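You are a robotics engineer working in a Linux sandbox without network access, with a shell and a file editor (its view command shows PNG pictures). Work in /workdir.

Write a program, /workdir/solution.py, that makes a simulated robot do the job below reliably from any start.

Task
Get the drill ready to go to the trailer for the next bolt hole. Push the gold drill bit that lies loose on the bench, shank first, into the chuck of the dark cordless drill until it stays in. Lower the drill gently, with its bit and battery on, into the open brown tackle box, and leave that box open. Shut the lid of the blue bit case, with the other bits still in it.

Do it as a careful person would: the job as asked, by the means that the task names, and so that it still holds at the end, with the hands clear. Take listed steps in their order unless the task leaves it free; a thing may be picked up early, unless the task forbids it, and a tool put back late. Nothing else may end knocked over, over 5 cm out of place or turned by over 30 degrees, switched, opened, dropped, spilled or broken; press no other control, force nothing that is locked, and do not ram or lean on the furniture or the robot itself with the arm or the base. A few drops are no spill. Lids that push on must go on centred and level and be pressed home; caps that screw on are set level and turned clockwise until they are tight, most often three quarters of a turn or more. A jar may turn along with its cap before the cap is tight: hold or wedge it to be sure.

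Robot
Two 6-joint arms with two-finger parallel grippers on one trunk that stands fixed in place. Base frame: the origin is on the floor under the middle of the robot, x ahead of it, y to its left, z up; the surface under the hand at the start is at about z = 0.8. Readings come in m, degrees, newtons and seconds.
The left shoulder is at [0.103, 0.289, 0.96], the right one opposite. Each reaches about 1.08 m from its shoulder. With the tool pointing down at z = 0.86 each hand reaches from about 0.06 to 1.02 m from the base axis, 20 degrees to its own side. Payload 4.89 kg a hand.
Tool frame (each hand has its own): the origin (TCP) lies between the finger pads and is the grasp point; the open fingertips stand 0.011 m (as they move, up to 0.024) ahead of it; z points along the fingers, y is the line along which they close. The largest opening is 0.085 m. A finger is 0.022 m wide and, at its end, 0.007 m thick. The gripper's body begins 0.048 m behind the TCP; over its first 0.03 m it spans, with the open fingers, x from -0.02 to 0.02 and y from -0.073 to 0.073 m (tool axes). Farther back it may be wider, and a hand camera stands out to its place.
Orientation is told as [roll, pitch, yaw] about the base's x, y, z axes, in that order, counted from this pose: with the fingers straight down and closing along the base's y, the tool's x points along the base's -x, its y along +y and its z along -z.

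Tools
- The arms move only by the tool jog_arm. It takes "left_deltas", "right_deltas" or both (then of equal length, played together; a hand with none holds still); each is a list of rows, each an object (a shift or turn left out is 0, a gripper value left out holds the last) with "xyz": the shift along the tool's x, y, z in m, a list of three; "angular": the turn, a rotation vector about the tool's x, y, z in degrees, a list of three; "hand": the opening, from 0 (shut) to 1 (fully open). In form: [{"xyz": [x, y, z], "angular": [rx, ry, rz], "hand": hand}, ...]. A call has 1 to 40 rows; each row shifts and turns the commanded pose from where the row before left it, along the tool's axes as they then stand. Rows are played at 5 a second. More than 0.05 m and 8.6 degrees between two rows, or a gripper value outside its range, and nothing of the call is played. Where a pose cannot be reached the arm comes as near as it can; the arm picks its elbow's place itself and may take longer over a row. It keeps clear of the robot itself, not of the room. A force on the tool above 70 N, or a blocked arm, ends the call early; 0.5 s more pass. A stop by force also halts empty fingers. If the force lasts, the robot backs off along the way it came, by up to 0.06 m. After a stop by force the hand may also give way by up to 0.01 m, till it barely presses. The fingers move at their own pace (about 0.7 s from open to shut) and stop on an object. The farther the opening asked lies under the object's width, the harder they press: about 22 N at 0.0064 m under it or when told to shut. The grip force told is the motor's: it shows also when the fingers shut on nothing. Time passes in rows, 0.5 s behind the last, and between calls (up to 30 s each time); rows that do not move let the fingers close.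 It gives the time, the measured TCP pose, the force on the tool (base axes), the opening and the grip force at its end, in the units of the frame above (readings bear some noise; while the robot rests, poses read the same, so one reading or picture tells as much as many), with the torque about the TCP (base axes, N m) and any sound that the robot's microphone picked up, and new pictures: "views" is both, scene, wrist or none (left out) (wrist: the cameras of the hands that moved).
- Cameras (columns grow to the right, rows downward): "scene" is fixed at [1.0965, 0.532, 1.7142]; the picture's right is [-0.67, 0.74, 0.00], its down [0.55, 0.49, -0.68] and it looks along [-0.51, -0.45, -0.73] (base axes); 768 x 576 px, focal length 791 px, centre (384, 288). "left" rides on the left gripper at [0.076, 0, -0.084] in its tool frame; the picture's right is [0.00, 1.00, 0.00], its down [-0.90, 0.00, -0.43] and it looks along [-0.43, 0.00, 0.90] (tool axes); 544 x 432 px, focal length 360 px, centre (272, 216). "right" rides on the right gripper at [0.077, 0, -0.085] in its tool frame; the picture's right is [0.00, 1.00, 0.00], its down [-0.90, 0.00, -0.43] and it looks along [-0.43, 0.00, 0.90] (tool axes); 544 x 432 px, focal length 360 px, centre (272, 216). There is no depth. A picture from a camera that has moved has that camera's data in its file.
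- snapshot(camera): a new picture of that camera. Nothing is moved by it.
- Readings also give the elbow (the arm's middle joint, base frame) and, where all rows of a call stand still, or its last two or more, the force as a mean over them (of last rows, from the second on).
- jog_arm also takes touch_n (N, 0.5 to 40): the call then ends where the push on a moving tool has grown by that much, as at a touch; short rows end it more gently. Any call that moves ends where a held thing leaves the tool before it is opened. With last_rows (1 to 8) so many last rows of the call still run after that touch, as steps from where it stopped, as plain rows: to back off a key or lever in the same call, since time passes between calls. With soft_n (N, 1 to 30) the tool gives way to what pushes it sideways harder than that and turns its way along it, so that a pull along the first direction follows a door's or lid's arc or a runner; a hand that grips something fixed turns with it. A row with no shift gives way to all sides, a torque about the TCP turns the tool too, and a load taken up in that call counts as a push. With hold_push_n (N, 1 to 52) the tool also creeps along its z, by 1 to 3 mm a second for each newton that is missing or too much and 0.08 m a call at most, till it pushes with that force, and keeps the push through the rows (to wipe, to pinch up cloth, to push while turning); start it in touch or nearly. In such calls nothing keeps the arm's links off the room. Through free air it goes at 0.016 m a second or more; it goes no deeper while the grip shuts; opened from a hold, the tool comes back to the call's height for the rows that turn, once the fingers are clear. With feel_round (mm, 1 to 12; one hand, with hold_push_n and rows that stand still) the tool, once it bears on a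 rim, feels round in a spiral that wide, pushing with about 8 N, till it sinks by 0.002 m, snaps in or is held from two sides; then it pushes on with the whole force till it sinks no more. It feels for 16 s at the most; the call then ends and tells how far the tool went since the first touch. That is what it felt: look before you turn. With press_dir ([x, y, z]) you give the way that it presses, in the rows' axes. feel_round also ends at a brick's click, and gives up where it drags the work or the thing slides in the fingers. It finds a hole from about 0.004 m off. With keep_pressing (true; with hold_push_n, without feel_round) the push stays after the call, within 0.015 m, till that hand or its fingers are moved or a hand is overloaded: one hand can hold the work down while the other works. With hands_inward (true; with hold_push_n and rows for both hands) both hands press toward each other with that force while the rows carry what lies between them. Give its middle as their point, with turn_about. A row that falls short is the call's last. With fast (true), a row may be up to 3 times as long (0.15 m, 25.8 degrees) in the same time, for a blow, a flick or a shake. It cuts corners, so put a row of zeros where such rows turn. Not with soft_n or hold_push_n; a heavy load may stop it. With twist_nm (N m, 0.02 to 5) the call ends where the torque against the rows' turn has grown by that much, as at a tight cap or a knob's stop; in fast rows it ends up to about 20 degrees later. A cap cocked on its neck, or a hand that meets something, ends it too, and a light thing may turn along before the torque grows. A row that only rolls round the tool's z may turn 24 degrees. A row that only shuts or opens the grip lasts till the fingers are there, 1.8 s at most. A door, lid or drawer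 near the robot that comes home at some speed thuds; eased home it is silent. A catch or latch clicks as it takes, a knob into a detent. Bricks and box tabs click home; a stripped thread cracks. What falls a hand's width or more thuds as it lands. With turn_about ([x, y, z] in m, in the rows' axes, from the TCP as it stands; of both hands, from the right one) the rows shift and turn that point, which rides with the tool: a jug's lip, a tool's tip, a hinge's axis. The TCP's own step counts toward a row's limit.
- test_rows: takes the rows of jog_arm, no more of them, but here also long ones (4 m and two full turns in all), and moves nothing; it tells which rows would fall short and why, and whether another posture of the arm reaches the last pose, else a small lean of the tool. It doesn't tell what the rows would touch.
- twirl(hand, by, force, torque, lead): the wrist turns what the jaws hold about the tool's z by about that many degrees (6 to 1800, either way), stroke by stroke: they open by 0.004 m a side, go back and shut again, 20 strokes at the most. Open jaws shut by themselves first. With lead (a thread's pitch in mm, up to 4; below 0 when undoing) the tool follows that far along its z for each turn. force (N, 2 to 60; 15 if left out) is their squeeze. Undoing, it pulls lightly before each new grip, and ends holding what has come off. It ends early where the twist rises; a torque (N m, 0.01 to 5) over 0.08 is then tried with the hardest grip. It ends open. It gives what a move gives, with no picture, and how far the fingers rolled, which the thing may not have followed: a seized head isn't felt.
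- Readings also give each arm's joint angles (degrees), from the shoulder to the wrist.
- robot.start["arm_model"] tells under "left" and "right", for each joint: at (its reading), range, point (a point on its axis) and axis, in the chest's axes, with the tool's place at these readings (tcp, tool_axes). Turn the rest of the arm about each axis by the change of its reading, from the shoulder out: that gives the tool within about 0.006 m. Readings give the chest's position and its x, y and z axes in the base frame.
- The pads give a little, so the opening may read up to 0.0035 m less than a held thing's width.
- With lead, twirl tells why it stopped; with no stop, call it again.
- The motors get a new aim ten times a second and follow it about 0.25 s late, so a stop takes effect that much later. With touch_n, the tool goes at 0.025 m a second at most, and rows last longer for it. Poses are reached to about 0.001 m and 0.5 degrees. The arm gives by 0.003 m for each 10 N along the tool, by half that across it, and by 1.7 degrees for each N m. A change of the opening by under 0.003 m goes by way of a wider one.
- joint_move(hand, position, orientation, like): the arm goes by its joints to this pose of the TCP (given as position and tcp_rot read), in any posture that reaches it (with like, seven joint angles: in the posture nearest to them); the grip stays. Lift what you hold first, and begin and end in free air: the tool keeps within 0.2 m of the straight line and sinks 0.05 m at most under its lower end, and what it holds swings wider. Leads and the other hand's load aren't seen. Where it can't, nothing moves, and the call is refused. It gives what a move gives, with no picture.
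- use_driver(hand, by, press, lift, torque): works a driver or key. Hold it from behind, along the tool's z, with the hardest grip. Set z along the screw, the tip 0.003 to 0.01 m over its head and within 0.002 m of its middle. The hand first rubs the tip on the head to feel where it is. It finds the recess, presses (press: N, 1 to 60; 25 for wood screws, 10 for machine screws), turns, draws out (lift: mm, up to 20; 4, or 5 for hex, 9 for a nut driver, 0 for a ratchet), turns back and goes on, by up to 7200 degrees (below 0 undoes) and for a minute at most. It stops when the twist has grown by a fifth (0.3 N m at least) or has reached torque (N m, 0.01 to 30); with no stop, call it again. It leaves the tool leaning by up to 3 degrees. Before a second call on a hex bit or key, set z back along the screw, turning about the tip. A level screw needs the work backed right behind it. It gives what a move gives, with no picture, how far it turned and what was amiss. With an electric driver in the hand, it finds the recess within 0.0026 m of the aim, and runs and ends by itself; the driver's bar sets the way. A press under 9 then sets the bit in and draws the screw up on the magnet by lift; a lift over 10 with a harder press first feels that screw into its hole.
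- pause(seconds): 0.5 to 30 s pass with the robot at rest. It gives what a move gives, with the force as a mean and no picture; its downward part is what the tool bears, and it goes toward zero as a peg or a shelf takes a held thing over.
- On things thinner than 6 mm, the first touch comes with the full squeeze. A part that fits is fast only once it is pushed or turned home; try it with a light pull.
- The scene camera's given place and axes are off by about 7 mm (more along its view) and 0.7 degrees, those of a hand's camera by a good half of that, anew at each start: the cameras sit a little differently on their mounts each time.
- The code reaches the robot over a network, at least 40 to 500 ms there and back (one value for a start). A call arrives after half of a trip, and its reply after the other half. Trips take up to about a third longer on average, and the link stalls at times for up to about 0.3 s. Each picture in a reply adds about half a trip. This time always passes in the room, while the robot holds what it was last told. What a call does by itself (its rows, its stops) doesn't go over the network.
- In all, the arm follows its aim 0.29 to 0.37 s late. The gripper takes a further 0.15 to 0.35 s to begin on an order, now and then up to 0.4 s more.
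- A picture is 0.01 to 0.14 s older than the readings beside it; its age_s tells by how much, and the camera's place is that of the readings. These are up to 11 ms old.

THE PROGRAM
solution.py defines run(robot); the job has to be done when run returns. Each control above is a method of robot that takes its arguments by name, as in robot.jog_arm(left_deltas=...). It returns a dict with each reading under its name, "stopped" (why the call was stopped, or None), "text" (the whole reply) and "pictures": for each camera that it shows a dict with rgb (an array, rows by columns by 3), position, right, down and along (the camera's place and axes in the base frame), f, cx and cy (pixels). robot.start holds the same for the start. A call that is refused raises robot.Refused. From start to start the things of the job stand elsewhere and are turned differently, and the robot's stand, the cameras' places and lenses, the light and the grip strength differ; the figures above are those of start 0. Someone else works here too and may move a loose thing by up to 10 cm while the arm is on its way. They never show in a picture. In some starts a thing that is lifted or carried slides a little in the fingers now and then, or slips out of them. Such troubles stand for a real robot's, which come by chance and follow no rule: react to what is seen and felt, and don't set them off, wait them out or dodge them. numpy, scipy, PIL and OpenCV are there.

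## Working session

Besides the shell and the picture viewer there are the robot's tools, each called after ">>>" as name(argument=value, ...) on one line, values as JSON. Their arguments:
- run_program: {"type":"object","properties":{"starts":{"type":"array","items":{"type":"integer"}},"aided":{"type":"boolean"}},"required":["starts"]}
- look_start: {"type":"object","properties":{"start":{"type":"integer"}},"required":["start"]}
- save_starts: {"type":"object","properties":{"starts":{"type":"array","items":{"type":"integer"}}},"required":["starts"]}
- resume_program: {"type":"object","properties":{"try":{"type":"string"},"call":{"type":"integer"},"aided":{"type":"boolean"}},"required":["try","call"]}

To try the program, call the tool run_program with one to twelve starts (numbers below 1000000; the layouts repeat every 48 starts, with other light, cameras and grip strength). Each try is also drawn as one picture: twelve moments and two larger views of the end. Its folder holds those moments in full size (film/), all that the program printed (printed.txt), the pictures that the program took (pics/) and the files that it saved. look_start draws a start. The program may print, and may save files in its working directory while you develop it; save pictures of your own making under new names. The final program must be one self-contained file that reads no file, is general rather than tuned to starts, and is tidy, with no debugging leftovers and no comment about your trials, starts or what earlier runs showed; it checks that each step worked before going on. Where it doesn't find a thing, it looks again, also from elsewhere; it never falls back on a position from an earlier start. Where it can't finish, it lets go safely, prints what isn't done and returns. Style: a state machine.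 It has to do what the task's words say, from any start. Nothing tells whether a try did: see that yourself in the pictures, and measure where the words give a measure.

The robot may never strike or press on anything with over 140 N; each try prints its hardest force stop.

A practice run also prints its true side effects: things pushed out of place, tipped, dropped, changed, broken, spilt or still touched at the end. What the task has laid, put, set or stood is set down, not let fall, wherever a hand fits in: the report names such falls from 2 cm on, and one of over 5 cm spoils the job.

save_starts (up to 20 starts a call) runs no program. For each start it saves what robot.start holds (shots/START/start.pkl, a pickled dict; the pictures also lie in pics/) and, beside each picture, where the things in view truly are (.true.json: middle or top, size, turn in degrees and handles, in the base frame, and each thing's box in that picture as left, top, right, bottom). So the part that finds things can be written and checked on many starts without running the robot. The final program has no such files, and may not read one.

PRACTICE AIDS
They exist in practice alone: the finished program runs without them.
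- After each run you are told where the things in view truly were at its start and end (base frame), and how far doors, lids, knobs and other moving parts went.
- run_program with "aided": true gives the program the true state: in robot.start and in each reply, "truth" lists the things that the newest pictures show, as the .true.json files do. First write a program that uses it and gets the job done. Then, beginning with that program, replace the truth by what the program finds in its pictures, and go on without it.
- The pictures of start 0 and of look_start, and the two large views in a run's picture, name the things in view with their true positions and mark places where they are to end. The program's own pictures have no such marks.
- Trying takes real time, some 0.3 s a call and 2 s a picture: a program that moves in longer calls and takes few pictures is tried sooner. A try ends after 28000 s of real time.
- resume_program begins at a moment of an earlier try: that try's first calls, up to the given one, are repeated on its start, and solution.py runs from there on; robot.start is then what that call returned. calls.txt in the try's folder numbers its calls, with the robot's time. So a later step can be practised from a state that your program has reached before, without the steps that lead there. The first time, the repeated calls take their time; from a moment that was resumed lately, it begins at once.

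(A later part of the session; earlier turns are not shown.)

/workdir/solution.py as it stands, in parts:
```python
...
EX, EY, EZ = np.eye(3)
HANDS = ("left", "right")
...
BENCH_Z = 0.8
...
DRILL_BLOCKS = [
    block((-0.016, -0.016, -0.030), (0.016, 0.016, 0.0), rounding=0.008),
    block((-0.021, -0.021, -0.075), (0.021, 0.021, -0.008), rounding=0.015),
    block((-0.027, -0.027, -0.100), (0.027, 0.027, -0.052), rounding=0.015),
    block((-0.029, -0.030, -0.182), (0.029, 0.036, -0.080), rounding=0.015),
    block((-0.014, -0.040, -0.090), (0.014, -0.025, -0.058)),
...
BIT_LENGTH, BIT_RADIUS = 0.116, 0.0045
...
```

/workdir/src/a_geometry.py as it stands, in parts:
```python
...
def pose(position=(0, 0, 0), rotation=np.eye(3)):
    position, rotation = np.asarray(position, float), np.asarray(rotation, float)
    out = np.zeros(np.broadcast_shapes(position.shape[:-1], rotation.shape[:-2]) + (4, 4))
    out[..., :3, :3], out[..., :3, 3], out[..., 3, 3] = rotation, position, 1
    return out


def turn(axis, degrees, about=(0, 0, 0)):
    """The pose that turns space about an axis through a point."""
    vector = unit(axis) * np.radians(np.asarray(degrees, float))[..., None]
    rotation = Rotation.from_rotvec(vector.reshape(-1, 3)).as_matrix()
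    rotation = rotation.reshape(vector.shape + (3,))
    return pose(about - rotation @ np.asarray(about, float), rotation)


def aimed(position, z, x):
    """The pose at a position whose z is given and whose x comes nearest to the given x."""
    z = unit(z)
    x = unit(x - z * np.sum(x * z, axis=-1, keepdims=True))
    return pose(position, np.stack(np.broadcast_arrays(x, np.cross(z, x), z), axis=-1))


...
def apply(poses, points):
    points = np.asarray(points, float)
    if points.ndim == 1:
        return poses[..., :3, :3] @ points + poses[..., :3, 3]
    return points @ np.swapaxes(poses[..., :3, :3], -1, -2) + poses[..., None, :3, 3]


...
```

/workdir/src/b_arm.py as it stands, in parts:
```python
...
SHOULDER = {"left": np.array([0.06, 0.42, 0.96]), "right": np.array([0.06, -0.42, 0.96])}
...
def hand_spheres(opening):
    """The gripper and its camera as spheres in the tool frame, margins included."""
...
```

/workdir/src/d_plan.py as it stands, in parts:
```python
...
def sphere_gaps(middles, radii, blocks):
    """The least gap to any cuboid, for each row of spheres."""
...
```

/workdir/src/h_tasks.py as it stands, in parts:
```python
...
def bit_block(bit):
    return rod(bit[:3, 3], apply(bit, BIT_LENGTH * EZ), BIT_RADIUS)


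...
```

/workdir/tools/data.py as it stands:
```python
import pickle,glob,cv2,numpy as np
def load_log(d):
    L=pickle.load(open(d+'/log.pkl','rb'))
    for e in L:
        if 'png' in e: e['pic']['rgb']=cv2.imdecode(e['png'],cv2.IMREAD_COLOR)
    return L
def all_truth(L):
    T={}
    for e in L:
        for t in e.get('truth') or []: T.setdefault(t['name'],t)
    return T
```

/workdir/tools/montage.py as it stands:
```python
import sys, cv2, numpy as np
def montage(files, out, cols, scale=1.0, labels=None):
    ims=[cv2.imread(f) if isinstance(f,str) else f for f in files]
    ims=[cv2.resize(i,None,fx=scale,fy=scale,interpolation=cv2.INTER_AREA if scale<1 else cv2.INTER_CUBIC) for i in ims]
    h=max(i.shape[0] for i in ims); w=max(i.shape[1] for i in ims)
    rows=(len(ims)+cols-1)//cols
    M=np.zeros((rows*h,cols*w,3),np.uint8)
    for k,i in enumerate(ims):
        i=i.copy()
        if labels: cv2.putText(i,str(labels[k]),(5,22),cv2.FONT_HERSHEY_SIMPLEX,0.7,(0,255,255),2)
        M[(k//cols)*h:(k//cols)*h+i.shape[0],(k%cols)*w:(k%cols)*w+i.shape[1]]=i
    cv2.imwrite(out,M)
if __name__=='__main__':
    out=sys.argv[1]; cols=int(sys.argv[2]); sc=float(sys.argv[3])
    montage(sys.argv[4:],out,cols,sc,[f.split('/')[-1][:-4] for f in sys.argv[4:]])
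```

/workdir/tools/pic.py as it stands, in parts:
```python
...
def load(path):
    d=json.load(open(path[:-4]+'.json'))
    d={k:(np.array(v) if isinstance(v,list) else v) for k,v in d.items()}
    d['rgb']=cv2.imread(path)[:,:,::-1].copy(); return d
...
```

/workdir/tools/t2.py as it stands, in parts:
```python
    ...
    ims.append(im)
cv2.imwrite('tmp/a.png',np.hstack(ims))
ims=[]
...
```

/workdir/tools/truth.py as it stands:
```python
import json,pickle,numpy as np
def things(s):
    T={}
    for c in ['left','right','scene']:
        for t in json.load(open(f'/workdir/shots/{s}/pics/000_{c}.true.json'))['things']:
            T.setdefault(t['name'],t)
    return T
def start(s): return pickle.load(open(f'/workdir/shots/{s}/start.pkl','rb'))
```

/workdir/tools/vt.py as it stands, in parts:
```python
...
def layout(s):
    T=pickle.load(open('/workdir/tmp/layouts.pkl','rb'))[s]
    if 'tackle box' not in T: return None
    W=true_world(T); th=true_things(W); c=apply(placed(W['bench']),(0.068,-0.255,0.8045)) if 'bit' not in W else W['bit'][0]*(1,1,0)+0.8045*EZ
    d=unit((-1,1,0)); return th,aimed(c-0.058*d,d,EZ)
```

```bash
cd /workdir && cat src/h_tasks.py tools/vt.py tools/off.py tmp/p2.py tmp/p3.py
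```

```text
# ======================================================================================
# Grasps and places: the ways to do each step, and which of them has the most room.
# The bit's frame lies in the end of its shank; z points to its tip.
# ======================================================================================

BIT_OPENING, HANDLE_OPENING, BACKSTOP_OPENING = 0.026, 0.062, 0.012
LIFT = 0.225
ENOUGH_ROOM = 0.008
SEATED = pose((0, 0, -CHUCK_DEPTH))


def bit_block(bit):
    return rod(bit[:3, 3], apply(bit, BIT_LENGTH * EZ), BIT_RADIUS)


def bit_spheres(held):
    return beads(held[:3, 3], apply(held, BIT_LENGTH * EZ), BIT_RADIUS + 0.004, 9)


def drill_spheres(held, with_bit):
    """The drill as spheres in the frame of the tool that holds it."""
    spheres = np.vstack([beads((0, 0, -0.015), (0, 0, -0.060), 0.023, 3), beads((0, 0, -0.09), (0, 0, -0.154), 0.033, 4)]
                        + [beads((x, y, -0.102), (x, y, z), 0.019, 5)
                           for x in (-0.024, 0.024) for y, z in ((-0.192, -0.012), (-0.155, -0.036))]
                        + [beads((0, 0, 0), (0, 0, BIT_LENGTH - CHUCK_DEPTH), 0.008, 7)] * with_bit)
    return np.column_stack([apply(held, spheres[:, :3]), spheres[:, 3]])


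def raised(poses, heights, way=EZ):
    """Poses shifted by each of several distances, along a new last axis."""
    return pose(np.multiply.outer(heights, way)) @ poses[..., None, :, :]


def bit_grasps(bit):
    """Tool poses that pinch the lying bit, and a cost for each."""
    grasps, costs = [], []
    for (side, far), (tilt, askew), (along, off) in itertools.product(
            ((1, 0), (-1, 4)), ((0, 0), (8, 0.3), (-8, 0.6), (16, 3), (-16, 3.5)),
            ((0.056, 0), (0.044, 0.5), (0.070, 1), (0.086, 3), (0.102, 5))):
        spot = apply(bit, along * EZ) * (1, 1, 0) + (BENCH_Z + 0.001 + PAD_HALF_WIDTH * np.sin(np.radians(abs(tilt)))) * EZ
        grasps.append(aimed(spot, -EZ, -side * bit[:3, 2]) @ turn(EY, side * tilt) @ pose(-fingertip(0.009) * EZ))
        costs.append(far + askew + off)
    return np.array(grasps), np.array(costs)


def insertions(drill, held):
    """Tool poses, all round the chuck, that hold the bit's end in the chuck's mouth."""
    return drill.frame @ turn(EZ, np.arange(0, 360, 10)) @ inverse(held)


def backstops(drill):
    """Tool poses whose fingertips stand just behind the motor of a drill that lies on its side."""
    back = drill.frame[:3, 2]
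    spot = apply(drill.frame, (0, 0, -0.182 - PAD_HALF_WIDTH - 0.001)) * (1, 1, 0) + (BENCH_Z + 0.014) * EZ
    return np.array([aimed(spot, -EZ, side * back) @ turn(EY, side * lean) @ pose(-fingertip(BACKSTOP_OPENING) * EZ)
                     for lean in (14, 28) for side in (-1, 1)])


def handle_grasps(drill):
    """Tool poses that hold the drill's handle at its balance point."""
    if drill.rest == 0:
        own = [pose((0, -0.108, -0.114)) @ turn(EX, -14) @ aimed((0, 0, 0), -EZ, -EY) @ pose(-0.016 * EZ)]
    else:
        own = [aimed((0, -0.101, -0.114), -EX * np.sign(drill.frame[2, 0]), side * EY) @ turn(EY, lean)
               for lean in (0, -8, 8) for side in (-1, 1)]
    return drill.frame @ np.array(own)


def way_off(drill):
    """The direction in which an open hand leaves the handle, between the battery and the bit."""
    return unit(drill.frame[:3, 2] + 0.4 * EZ) if drill.rest == 0 else EZ


def box_places(box, drill):
    """Poses of the drill, lying as it does, on the box's floor, and the gap that each leaves to the walls."""
    lying = DRILL_RESTS[drill.rest]
    points = apply(lying, np.vstack(DRILL_HULLS + [spindle((BIT_LENGTH - CHUCK_DEPTH, BIT_RADIUS))]))
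    spins = turn(EZ, np.arange(0, 360, 3))
    spread = apply(spins, points)[..., :2]
    low, high = spread.min(axis=1), spread.max(axis=1)
    gaps = ((BOX_X - BOX_WALL, BOX_Y - BOX_WALL) - (high - low) / 2).min(axis=1)
    shifts = np.column_stack([-(low + high) / 2, np.full(len(spins), BOX_FLOOR - BENCH_Z)])
    fits = gaps > 0.4 * gaps.max()
    return (box.frame @ pose(shifts) @ spins @ lying)[fits], gaps[fits]


def shortage(room):
    """The cost of having less than enough room."""
    return np.where(room < 0, np.inf, 6 * np.maximum(1 - room / ENOUGH_ROOM, 0) + np.maximum(1 - room / 0.03, 0))


def other_hand(hand):
    return HANDS[hand == "left"]


def hand_over(hand, x, y, z, yaw, pitch):
    """A tool pose for the left hand, or its mirror image for the right hand."""
    side = -INWARD[hand]
    return pose((x, side * y, z)) @ turn(EZ, side * yaw) @ turn(EY, -pitch) @ pose(rotation=TOOL_DOWN)


PARKED = {hand: hand_over(hand, 0.30, 0.44, 1.38, -42, 18) for hand in HANDS}


@dataclass(frozen=True)
class Scene:
    """The things as last seen. `bit` is the bit's pose on the bench, or None if it is not there."""

    wood: Thing
    box: Thing
    case: Thing
    drill: Thing
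    bit: np.ndarray = None

    def space(self, hand, opening, other=None, skip=(), extra=(), **options):
        """The room for one arm, with the other one parked or at a given pose."""
        things = [thing for thing in (self.wood, self.box, self.case, self.drill) if thing.kind not in skip]
        blocks = [solid for thing in things for solid in thing.blocks]
        partner = other_hand(hand)
        blocks += arm_blocks(partner, PARKED[partner] if other is None else other)
        return Space(hand, blocks + list(extra), opening, **options)

    def low_space(self, hand, opening, skip=(), extra=(), touched=(), **options):
        """The same where the fingers and the load may meet the bench top."""
        top, *rest = self.wood.blocks
        return self.space(hand, opening, skip=("wood", *skip), extra=[*rest, *extra], touched=[top, *touched], **options)

    def best_insertion(self, hand, held):
        """The cost, the tool pose at the chuck's mouth and the other hand's backstop pose, if one is needed."""
        tools, axis = insertions(self.drill, held), self.drill.frame[:3, 2]
        track = raised(tools, [-CHUCK_DEPTH - 0.004, 0, STAND_OFF], axis)
        track = np.concatenate([track, track[:, :1] @ pose(-0.04 * EZ)], axis=1)
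        costs = shortage(self.space(hand, BIT_OPENING).room_at(track).min(axis=1))
        if self.drill.rest == 0:
            return costs.min(), tools[costs.argmin()], None
        best, stops = (np.inf, None, None), backstops(self.drill)
        for k in np.argsort(costs)[:5]:
            if np.isfinite(costs[k]):
                space = self.low_space(other_hand(hand), BACKSTOP_OPENING, other=track[k, 0], skip=("drill",),
                                       touched=self.drill.blocks)
                more = costs[k] + shortage(space.room_at(raised(stops, [0, 0.04, 0.08])).min(axis=1))
                best = min(best, (more.min(), tools[k], stops[more.argmin()]), key=lambda way: way[0])
        return best

    def best_bit_grasp(self):
        """The cost, hand and grasp for the lying bit, such that it can be put into the chuck."""
        best = (np.inf, None, None)
        grasps, own = bit_grasps(self.bit)
        for hand in HANDS:
            costs = own + shortage(self.low_space(hand, BIT_OPENING).room_at(raised(grasps, [0, 0.03, 0.06, 0.1])).min(axis=1))
            for k in np.argsort(costs):
                if costs[k] < best[0]:
                    cost = costs[k] + self.best_insertion(hand, inverse(grasps[k]) @ self.bit)[0]
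                    best = min(best, (cost, hand, grasps[k]), key=lambda way: way[0])
        return best

    def handling(self, hand, held, poses, with_bit):
        """The cost of taking the drill from, or leaving it at, each of several poses."""
        tools = poses @ inverse(held)
        ways = np.array([way_off(replace(self.drill, place=(0, 0, 0))) @ self.drill_spin(p).T for p in poses])
        away = pose(ways[:, None] * np.array([0, 0.05, 0.1, 0.15, 0.2])[:, None]) @ tools[:, None]
        empty = self.low_space(hand, HANDLE_OPENING, skip=("drill",))
        return shortage(empty.room_at(np.concatenate([away, raised(tools, [0.07, 0.15, LIFT])], axis=1)).min(axis=1))

    def drill_spin(self, frame):
        return (frame @ inverse(DRILL_RESTS[self.drill.rest]))[:3, :3]

    def best_box_place(self, hand, held):
        """The cost and the drill's pose in the box for a hand that holds it so."""
        poses, gaps = box_places(self.box, self.drill)
        above = raised(poses @ inverse(held), [LIFT])[:, 0]
        loaded = self.space(hand, HANDLE_OPENING, skip=("drill",), load=drill_spheres(held, True)).room_at(above)
        costs = self.handling(hand, held, poses, True) + 3 * (1 - gaps / gaps.max()) + np.where(loaded < 0, np.inf, 0)
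        return costs.min(), poses[costs.argmin()]

    def best_stowing(self):
        """The cost, hand and grasp for carrying the drill into the box."""
        best = (np.inf, None, None)
        for hand, (rank, grasp) in itertools.product(HANDS, enumerate(handle_grasps(self.drill))):
            held = inverse(grasp) @ self.drill.frame
            cost = rank // 2 + self.handling(hand, held, self.drill.frame[None], True)[0]
            if cost < best[0]:
                best = min(best, (cost + self.best_box_place(hand, held)[0], hand, grasp), key=lambda way: way[0])
        return best


STAND_OFF = 0.035


exec(open('/workdir/tools/off.py').read())
from data import *
from montage import montage
np.set_printoptions(precision=2,suppress=True,linewidth=160)
def true_world(T):
    W={}
    B=T.get('tackle box')
    if B: W['box']=placed([*B['top'][:2],B['yaw']])
    L=T['blue bit case lid']; W['case']=placed([*L['pivot'][:2],np.degrees(np.arctan2(L['axis'][0],-L['axis'][1]))]); W['lid']=L['now']
    W['bench']=np.array([L['pivot'][0]-0.7262+0.241,L['pivot'][1]-0.2922+0.087,45])
    c=T['drill chuck']; a=unit(c['axis']); m=np.array(c['pivot']); D=T['black cordless drill']
    if a[2]>0.5: W['drill']=placed([m[0],m[1],np.degrees(np.arctan2(a[0],-a[1]))])@DRILL_ON_BACK
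    else:
        y=m-np.array(D['centre']); y=unit(y-a*(y@a)); side=np.sign(np.cross(y,a)[2]); R=DRILL_RESTS[1 if side>0 else 2]; W['drill']=placed([m[0],m[1],np.degrees(np.arctan2(a[1],a[0])-np.arctan2(R[1,2],R[0,2]))])@R
    if 'large drill bit' in T: b=T['large drill bit']; W['bit']=(np.array(b['centre']),b['yaw'])
    return W
exec(''.join(open(f).read() for f in sorted(glob.glob('/workdir/src/[f-h]_*.py'))))
def views_of(L):
    cams={h:Camera() for h in HANDS}; V=[]
    for e in L:
        c=e['camera']
        if c=='scene': continue
        o=HANDS[c=='left']; v=View(cams[c],e['pic'],e['opening'][c],arm_blocks(o,e['tools'][o])); v.hand=c; v.e=e; V.append(v)
    return V,cams
def true_things(W):
    yaw=lambda F:np.degrees(np.arctan2(F[1,0],F[0,0])); P=lambda F:(F[0,3],F[1,3],yaw(F))
    r=0 if W['drill'][2,2]>0.5 else 1 if W['drill'][2,0]>0 else 2
    T={'wood':Thing('wood',tuple(W['bench'])),'case':Thing('case',P(W['case'])+(W['lid'],)),'drill':Thing('drill',P(W['drill']@inverse(DRILL_RESTS[r])),r)}
    if 'box' in W: T['box']=Thing('box',P(W['box']))
    return T
def bare_of(v,T):
    cover=v.mask([h for t in T.values() for h in t.hulls]+[corners(T['wood'].blocks[2])])|v.hidden
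    return v.mask([apply(T['wood'].frame,BENCH_TOP)])&(1-cv2.dilate(cover,np.ones((9,9),np.uint8)))
def calibrated(d,bench=True):
    L=load_log(d); W=true_world(all_truth(L)); V,cams=views_of(L); C=Calibration(cams.values())
    for v in V[:2]: C.add_fingers(v)
    C.solve()
    for h in HANDS: cams[h].cast=colour_cast([v for v in V if v.hand==h][:4])
    if bench:
        for v in V[:8]: C.add_bench(v,bare_of(v,true_things(W)))
        C.solve()
    return V,W,C
def plane(v,F,xr,yr,res,step=0.02,gain=1.6):
    from pic import grid
    xs=np.arange(xr[0],xr[1],res); ys=np.arange(yr[1],yr[0],-res); X,Y=np.meshgrid(xs,ys)
    uv=v.project(apply(F,np.stack([X,Y,0*X],-1).reshape(-1,3))).reshape(*X.shape,2).astype(np.float32)
    return grid(np.clip(cv2.remap(v.rgb[:,:,::-1].copy(),uv,None,cv2.INTER_CUBIC)*gain,0,255).astype(np.uint8),xr,yr,res,step)

def true_hulls(W):
    return {'box':[apply(W['box'],h) for h in BOX_HULLS],'case':[apply(W['case'],h) for h in case_hulls(W['lid'])],'drill':[apply(W['drill'],h) for h in DRILL_HULLS],'board':[apply(placed(W['bench']),h) for h in BOARD_HULLS]}
def overlay(v,hulls,S=2,centre=None,size=300):
    im=cv2.resize(v.rgb[:,:,::-1],None,fx=S,fy=S,interpolation=cv2.INTER_CUBIC); im=np.clip(im*1.3,0,255).astype(np.uint8)
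    for h in hulls:
        uv=v.project(h)
        if abs(uv).max()<5000: cv2.polylines(im,[cv2.convexHull(np.round(((uv+0.5)*S-0.5)*8).astype(np.int32))],True,(0,255,0),1,cv2.LINE_AA,3)
    if centre is not None:
        c=v.project(centre)*S; im=cv2.getRectSubPix(im,(size,size),(float(c[0]),float(c[1])))
    return im
CL=['other','bench','box','case','drill','board']
def labels(v,W):
    m=v.outline(apply(placed(W['bench']),BENCH_TOP)); H=true_hulls(W); o=v.frame[:3,3]
    items=[(np.linalg.norm(h.mean(0)-o)*(1.5 if n=='board' and apply(inverse(placed(W['bench'])),o)[1]<0 else 0.5 if n=='board' else 1),CL.index(n),h) for n in H for h in H[n]]
    items.append((np.linalg.norm(apply(placed(W['bench']),(0.78,-0.32,0.9))-o),9,apply(placed(W['bench']),slab((0.72,-0.38,0.8),(0.84,-0.26,1.06)))))
    for _,k,h in sorted(items,key=lambda a:-a[0]): v.outline(h,m,k)
    for h in HANDS:
        if h!=v.camera:
            for b in arm_blocks(h,v.tools[h]): v.outline(corners(b),m,9)
        else:
            for s in (-1,1): v.outline(corners(block((-0.014,s*0.040,-0.06),(0.016,s*0.07,0.014),v.tools[h])),m,9)
    k=np.ones((5,5),np.uint8); m[cv2.erode(m,k)!=cv2.dilate(m,k)]=9
    return m
def layout(s):
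    T=pickle.load(open('/workdir/tmp/layouts.pkl','rb'))[s]
    if 'tackle box' not in T: return None
    W=true_world(T); th=true_things(W); c=apply(placed(W['bench']),(0.068,-0.255,0.8045)) if 'bit' not in W else W['bit'][0]*(1,1,0)+0.8045*EZ
    d=unit((-1,1,0)); return th,aimed(c-0.058*d,d,EZ)
import glob,sys
sys.path.insert(0,'/workdir/tools')
exec(''.join(open(f).read() for f in sorted(glob.glob('/workdir/src/[a-e]_*.py')))+open('/workdir/tools/dev0.py').read())
from truth import things,start
def why(sp,tool):
    j=joints_for(sp.hand,tool[None])
    if not np.all((j>=JOINT_LOW)&(j<=JOINT_HIGH)): return 'joints '+str(np.round(j[0]))
    t,L=forward(sp.hand,j); C=apply(t,sp.spheres[:,:3]); out=[]
    for k,b in enumerate(sp.blocks+sp.touched[1:]):
        for nm,P,R in (('link',L[:,3:],LINK_RADII[3:]+ARM_MARGIN),('hand',C,sp.spheres[:,3])):
            g=sphere_gaps(P[0][:,None],R[:,None],[b]); out.append((round(float(g.min()),4),nm,int(g.argmin()),k))
    return sorted(out)[:2]
exec(open('/workdir/tools/vt.py').read())
import time
for s in range(48):
    L=layout(s)
    if L is None: continue
    th,bit=L; S=Scene(bit=bit,**th); t=time.time()
    c,h,g=S.best_bit_grasp(); t1=time.time(); c2,h2,g2=S.best_stowing()
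    info=''
    if h: H=inverse(g)@bit; info='shank x %.3f tilt %.0f'%(H[0,3],np.degrees(np.arcsin(H[2,2])))
    print(s,th['drill'].rest,'bit %.1f'%c,h,info,'| stow %.1f'%c2,h2,'%.1fs %.1fs'%(t1-t,time.time()-t1))
exec(open('/workdir/tools/vt.py').read())
for s in (2,3,4,5,6,9,11,12,13,19,21,23,24,25,28):
    th,bit=layout(s); S=Scene(bit=bit,**th); g=handle_grasps(S.drill)[0]
    for h in HANDS:
        sp=S.low_space(h,HANDLE_OPENING,skip=('drill',))
        P=np.array([g,pose(0.2*way_off(S.drill))@g,pose(LIFT*EZ)@g]); r=sp.room_at(P)
        held=inverse(g)@S.drill.frame; poses,gaps=box_places(S.box,S.drill); T=poses@inverse(held); rb=sp.room_at(T)
        print(s,h,np.round(r,3),why(sp,P[r.argmin()]),'| box',round(rb.max(),3),np.isfinite(S.handling(h,held,poses,True)).sum(),round(S.best_box_place(h,held)[0],1))
```

View /workdir/start0/pics/000_scene.png

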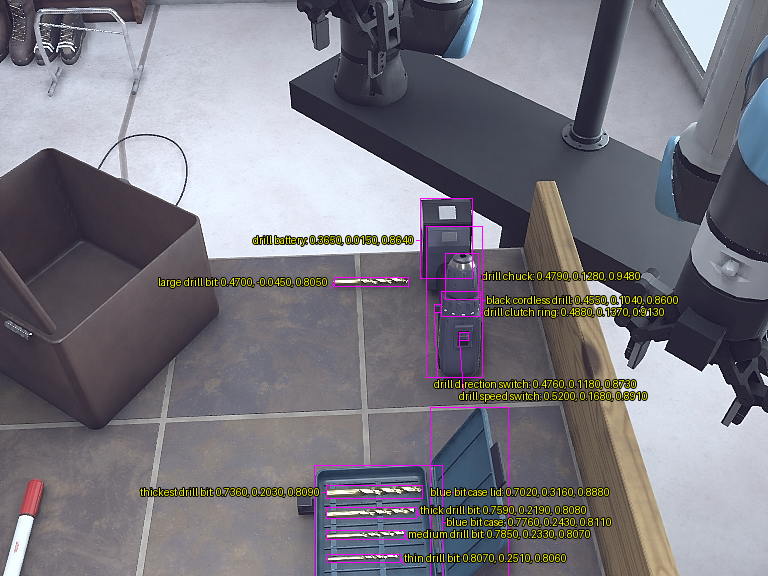

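```bash
cd /workdir && ls tools tmp | head -120; cat tools/dev0.py; cat tools/layouts.py | head -40; ls runs | tail -20
```

```text
tmp:
a.png
b.png
c1.py
c2.py
c3.py
c4.py
c5.py
c6.py
c7.py
c8.py
c9.py
f1.py
f2.py
lab.pkl
layouts.pkl
m.png
m0.png
m1.png
m12.png
m24.png
m36.png
o1.py
p1.py
p2.py
p3.py
s1.py
s2.py

tools:
base_explore.py
data.py
dev0.py
layouts.py
montage.py
off.py
pic.py
survey.py
t1.py
t2.py
t3.py
t4.py
truth.py
vt.py
import pickle
def truth(r): return {t['name']:t for t in r['truth']}
def camera_pose(target,dist,az,tilt):
    f=np.array([np.cos(np.radians(az)),np.sin(np.radians(az)),0])
    al=f*np.sin(np.radians(tilt))-EZ*np.cos(np.radians(tilt))
    return aimed(np.asarray(target)-al*dist,al,np.cross(EZ,f))@inverse(CAMERA_MOUNT)
class X(Driver):
    blocks=[]
    def space(s,h,opening=None,extra=[],**kw):
        o=HANDS[h=='left']
        return Space(h,s.blocks+extra+arm_blocks(o,s.tool(o)),s.opening(h) if opening is None else opening,**kw)
    def go(s,h,goal,extra=[],**kw):
        sp=s.space(h,extra=extra,**kw); p=sp.path(s.tool(h),goal)
        if p is None: print('no path',h,np.round(goal[:3,3],3),sp.room_at(goal)); return False
        st=s.follow(h,p)
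        if st: print('STOP',st)
        d,a=gap(s.tool(h),goal)
        if d>0.003 or a>1: print('off',round(d,4),round(a,1))
        return True
    def lin(s,h,goal,**kw):
        st=s.follow(h,[goal],**kw)
        if st: print('STOP',st)
    def snap(s,c):
        r=s.robot.snapshot(camera=c); return r
    def brief(s,h,tag=''):
        r=s.reading
        print(tag,r[h+'_position'],r[h+'_tcp_rot'],'F',r[h+'_ft_force'],'T',r[h+'_torque'],'w',r[h+'_gripper_width'],r[h+'_grip_force'],[l for l in r['text'].split('\n') if 'sound' in l or 'heard' in l])
def down(p,yaw=0): return pose(p,turn(EZ,yaw)[:3,:3]@TOOL_DOWN)
def scene_from_truth(x,T,bench):
    B=T['brown tackle box']; x.box=placed([*B['centre'][:2],B['yaw']])
    C=T['blue bit case']; x.case=placed([*C['centre'][:2],C['yaw']])
    a=unit(T['drill chuck']['axis']); m=np.array(T['drill chuck']['pivot'])
    x.drill=placed([m[0],m[1],np.degrees(np.arctan2(a[0],-a[1]))])@DRILL_ON_BACK
    x.fixed=bench_blocks(bench)+box_blocks(x.box)+[block((-0.09,-0.15,0.8),(0.09,0.1,0.97),x.case)]
    x.blocks=x.fixed+moved(DRILL_BLOCKS+[DRILL_HANDLE],x.drill)
exec(open('/workdir/tools/vt.py').read())
import os
LAY=pickle.load(open('/workdir/tmp/layouts.pkl','rb')) if os.path.exists('/workdir/tmp/layouts.pkl') else {}
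def add(s,T):
    for k,v in T.items(): LAY.setdefault(s%48,{}).setdefault(k,v)
for s in range(48): add(s,things(s))
for d in glob.glob('/workdir/runs/015_*/log.pkl'): add(int(d.split('start')[1].split('/')[0]),all_truth(pickle.load(open(d,'rb'))))
for s,T in LAY.items():
    if 'tackle box' not in T:
        if 'tackle box lid' in T:
            L=T['tackle box lid']; yaw=np.arctan2(-L['axis'][0],L['axis'][1]); T['tackle box']=dict(top=np.array(L['pivot'])-0.13*np.array([np.cos(yaw),np.sin(yaw),0]),yaw=np.degrees(yaw))
        elif 'brown tackle box' in T:
            B=T['brown tackle box']; yaw=np.radians(B['yaw']); T['tackle box']=dict(top=np.array(B['centre'])-0.004*np.array([np.cos(yaw),np.sin(yaw),0]),yaw=B['yaw'])
pickle.dump(LAY,open('/workdir/tmp/layouts.pkl','wb'))
for k in ('tackle box','drill chuck','black cordless drill','blue bit case lid','large drill bit'): print(k,[s for s in range(48) if k not in LAY[s]])
007_start28
008_start2
009_start2
010_start2
011_start2
012_start21
013_start21
014_start21
015_start49
015_start52
015_start53
015_start54
015_start55
015_start56
015_start57
015_start58
015_start59
015_start73
015_start76
015_start78
```

```bash
cd /workdir && cat > tmp/p4.py <<'E'
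exec(open('/workdir/tools/vt.py').read())
def draw(s,th,bit,S=230):
    im=np.full((int(1.1*S),int(1.2*S),3),255,np.uint8)
    P=lambda p:np.round(np.column_stack([(0.6-p[:,1])*S,(1.08-p[:,0])*S])).astype(np.int32)
    col={'wood':(0,140,200),'box':(40,60,120),'case':(200,100,0),'drill':(60,60,60)}
    for k,t in th.items():
        for i,h in enumerate(t.hulls):
            cv2.polylines(im,[cv2.convexHull(P(h))],True,col[k] if not(k=='box' and i) else (0,0,255),1 if not(k=='box' and i) else 2)
    cv2.polylines(im,[P(apply(bit,[(0,0,0),(0,0,BIT_LENGTH)]))],False,(0,200,255),2)
    for h in HANDS: cv2.circle(im,tuple(P(SHOULDER[h][None])[0].tolist()),5,(0,0,0),-1)
    cv2.putText(im,str(s),(5,18),0,0.6,(0,0,0),2); cv2.rectangle(im,(0,0),im.shape[1::-1],(180,180,180))
    return im
if __name__=='__main__':
    ims=[]
    for s in range(48):
        L=layout(s)
        if L is None: continue
        ims.append(draw(s,*L)); b=L[0]['box'].place; d=L[0]['drill'].place
    while len(ims)%7: ims.append(ims[0]*0)
    cv2.imwrite('tmp/a.png',np.vstack([np.hstack(ims[i:i+7]) for i in range(0,len(ims),7)]))
E
python tmp/p4.py
```

```text
(no output)
```

View /workdir/tmp/a.png

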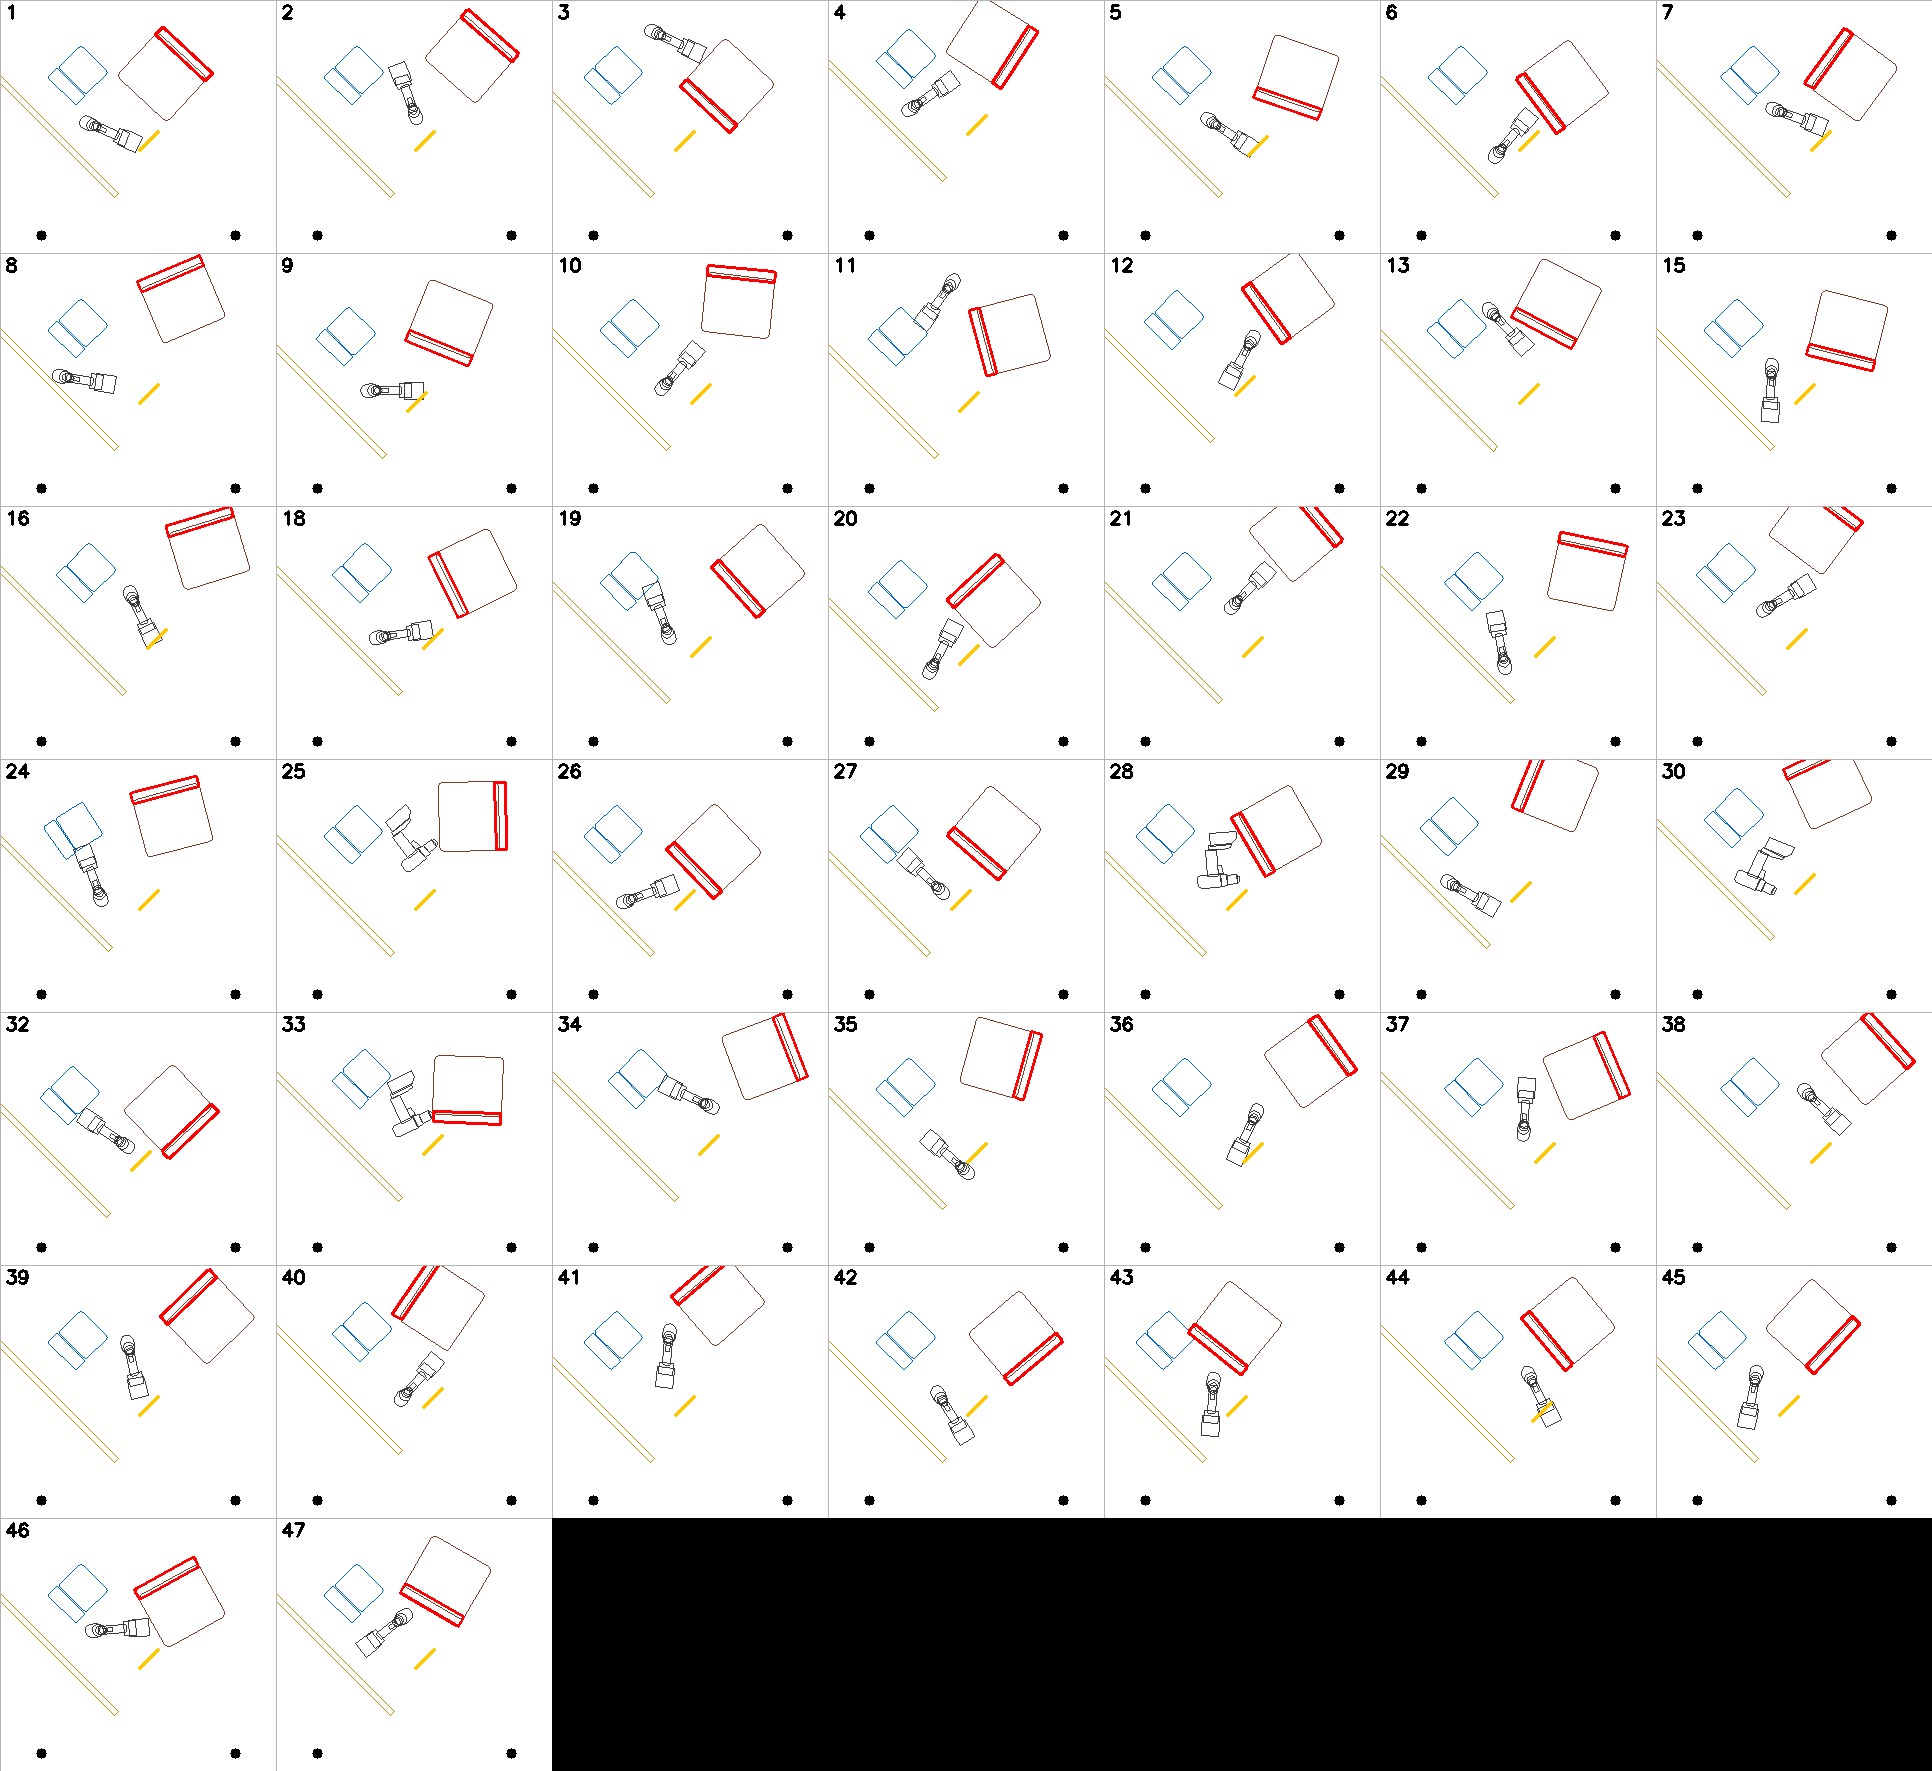

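```bash
cd /workdir && grep -h "lift\|handle\|held\|grip" runs/01[0-4]_*/printed.txt | head -30; cat > tmp/p5.py <<'E'
exec(open('/workdir/tools/vt.py').read())
def G(rho,lam,flip,Y,short): return pose((0,Y,-0.114))@turn(EY,rho)@turn(EX,-lam)@aimed((0,0,0),-EZ,-flip*EY)@pose(-short*EZ)
bit=bit_block(SEATED)
def clear(g,opening,blocks):
    S=hand_spheres(opening); return sphere_gaps(apply(g,S[:,:3])[None] if g.ndim==2 else apply(g,S[:,:3]),S[:,3],blocks)
def floor(g,rest,opening):
    S=hand_spheres(opening); return (apply(DRILL_RESTS[rest]@g,S[:,:3])[:,2]-S[:,3]).min()-BENCH_Z
for flip in (1,-1):
  for rho in (0,15,30,42,55,70,90):
    row=[]
    for lam in (-20,-10,0,7,14,21,30):
        best=(-1,)
        for Y in (-0.112,-0.108,-0.104):
            for short in (0.004,0.010,0.016):
                g=G(rho,lam,flip,Y,short); c=min(clear(g,0.062,DRILL_BLOCKS+[bit])[0],clear(g,0.038,DRILL_BLOCKS+[bit])[0])
                if Y==-0.108 and short==0.010: mid=c
                best=max(best,(c,Y,short))
        row.append('%5.1f/%5.1f'%(mid*1000,best[0]*1000))
    g=G(rho,10,flip,-0.108,0.01)
    print(flip,rho,' '.join(row),'floor',[round(floor(g,r,0.062)*1000) for r in range(3)])
E
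python tmp/p5.py; python - <<'E'
import pickle
s=pickle.load(open('/workdir/shots/0/start.pkl','rb'))
for j in s['arm_model']['right']['joints'] if 'joints' in s['arm_model']['right'] else s['arm_model']['right']: print(j)
E
```

```text
-24.1:9.3 | -24.0:8.0 | -24.0:4.1 | -24.0:1.9 | -23.9:-2.1 | -23.6:-3.8 | -19.9:-2.4 stopped in row 4 (left hand): the held thing left the tool; the commanded pose is now the measured one | -18.7:-0.1 | 
lift [  0.13   0.11 -12.39] [0.7192, -0.0244, 0.8553] [0.0, -7.0, 136.2] F [0.0, 0.2, -13.0] T [0.16, 0.17, 0.02] w 0.0427 23.2 []
lift [ -0.05   0.05 -12.93] [0.7187, -0.0241, 0.8859] [0.0, -7.0, 136.2] F [-0.6, -0.4, -12.1] T [0.18, 0.16, 0.0] w 0.0427 22.3 []
STOP stopped in row 6 (right hand): the held thing left the tool; the commanded pose is now the measured one
lift [-0.47 -0.06  0.45] [0.7, -0.0542, 0.8874] [44.2, 13.6, -48.9] F [0.1, -0.6, 0.9] T [0.06, -0.01, 0.0] w 0.0001 13.2 []
lift [-0.01 -0.13 -0.03] [0.7008, -0.0544, 0.9171] [44.2, 13.6, -48.9] F [0.2, 0.0, 0.0] T [-0.01, -0.02, 0.0] w 0.0001 13.4 []
1 0 -19.7/-19.7 -19.5/-14.5 -31.0/-25.0 -21.6/-14.0  -5.7/ -0.4 -11.0/ -5.5 -24.9/-18.4 floor [24, -43, -43]
1 15 -21.5/-21.1 -19.5/-14.5 -33.0/-28.9 -24.4/-17.0  -8.7/ -0.9  -9.0/ -4.2 -22.7/-17.7 floor [15, -24, -63]
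1 30 -19.7/-15.8 -14.0/-10.9  -7.0/ -4.0  -2.3/  0.7   2.4/  7.7   5.3/  7.5  -9.6/ -4.5 floor [7, -8, -94]
1 42 -18.4/-14.3  -7.1/ -1.4   3.0/  7.0   7.9/ 12.7  10.1/ 11.5   9.3/  9.3  -3.1/  1.6 floor [2, 0, -122]
1 55 -17.5/-13.5  -4.0/  0.0   3.0/  7.0   7.9/ 12.6  10.1/ 11.5   9.2/  9.2   3.3/  5.5 floor [-2, 5, -147]
1 70 -12.1/ -9.0  -4.2/ -0.6   3.0/  7.0   7.9/ 12.6  10.1/ 14.9   9.3/ 11.5   5.1/  7.6 floor [-15, 13, -168]
1 90  -8.5/ -3.3  -1.8/  3.9   4.8/ 11.0   9.3/ 15.7  10.1/ 15.5   9.3/ 15.5   8.6/ 15.3 floor [-35, 24, -178]
-1 0 -25.1/-22.8 -24.3/-18.0 -15.9/-10.5 -30.9/-25.3 -44.6/-39.2 -35.9/-29.7 -35.2/-31.2 floor [24, -43, -43]
-1 15 -25.1/-23.2 -24.9/-19.0 -10.1/ -6.0 -19.0/-15.1 -23.1/-21.6 -26.3/-22.4 -31.6/-23.0 floor [15, -24, -63]
-1 30 -20.7/-17.9 -14.8/-11.8  -9.2/ -2.6  -0.9/  4.7  -2.8/  0.1 -11.6/ -6.4 -23.7/-17.5 floor [7, -8, -94]
-1 42 -18.4/-14.3  -7.1/ -1.4   3.0/  7.0   7.9/ 12.7   8.2/ 11.5  -3.2/  1.4 -15.5/ -9.6 floor [2, 0, -122]
-1 55 -17.5/-13.5  -4.0/  0.0   3.0/  7.0   7.9/ 12.6  10.1/ 11.5   6.9/  8.9  -8.9/ -3.5 floor [-2, 5, -147]
-1 70 -12.1/ -9.0  -4.2/ -0.6   3.0/  7.0   7.9/ 12.6  10.1/ 14.9   9.3/ 11.5  -4.6/  0.6 floor [-15, 13, -168]
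-1 90  -8.5/ -3.3  -1.8/  3.9   4.8/ 11.0   9.3/ 15.7  10.1/ 15.5   9.3/ 15.5  -1.5/  4.0 floor [-35, 24, -178]
at
range
point
axis
slides
tcp
tool_axes
```

```bash
cd /workdir && cat tools/t4.py | head -80; ls runs/014_start21 runs/014_start21/pics runs/011_start2/pics
```

```text
from off import *
class Y: pass
for s,bench in ((2,[0.252,0.086,45]),(21,[0.252,0.086,45]),(37,[0.252,0.011,45]),(1,[0.252,0.086,45])):
    x=Y(); scene_from_truth(x,things(s),bench)
    for h in HANDS:
        sp=Space(h,x.blocks,0.056)
        for gam in (-45,-35,35,45):
            for flip in (0,180):
                G=x.drill@pose((0,-0.095,-0.114))@turn(EY,gam)@turn(EX,-8)@aimed((0,0,0),-EZ,-EY)@turn(EZ,flip)@pose((0,0,-0.008))
                print(s,h,gam,flip,round(float(sp.room_at(G)),4),why(sp,G))
runs/011_start2/pics:
149_left.json
149_left.png

runs/014_start21:
calls.txt
film
film.png
pics
printed.txt
solution.py

runs/014_start21/pics:
000_left.json
000_left.png
000_right.json
000_right.png
000_scene.json
000_scene.png
009_scene.json
009_scene.png
018_scene.json
018_scene.png
024_left.json
024_left.png
029_left.json
029_left.png
033_left.json
033_left.png
036_left.json
036_left.png
040_left.json
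040_left.png
043_left.json
043_left.png
047_left.json
047_left.png
050_left.json
050_left.png
054_left.json
054_left.png
058_scene.json
058_scene.png
060_left.json
060_left.png
```

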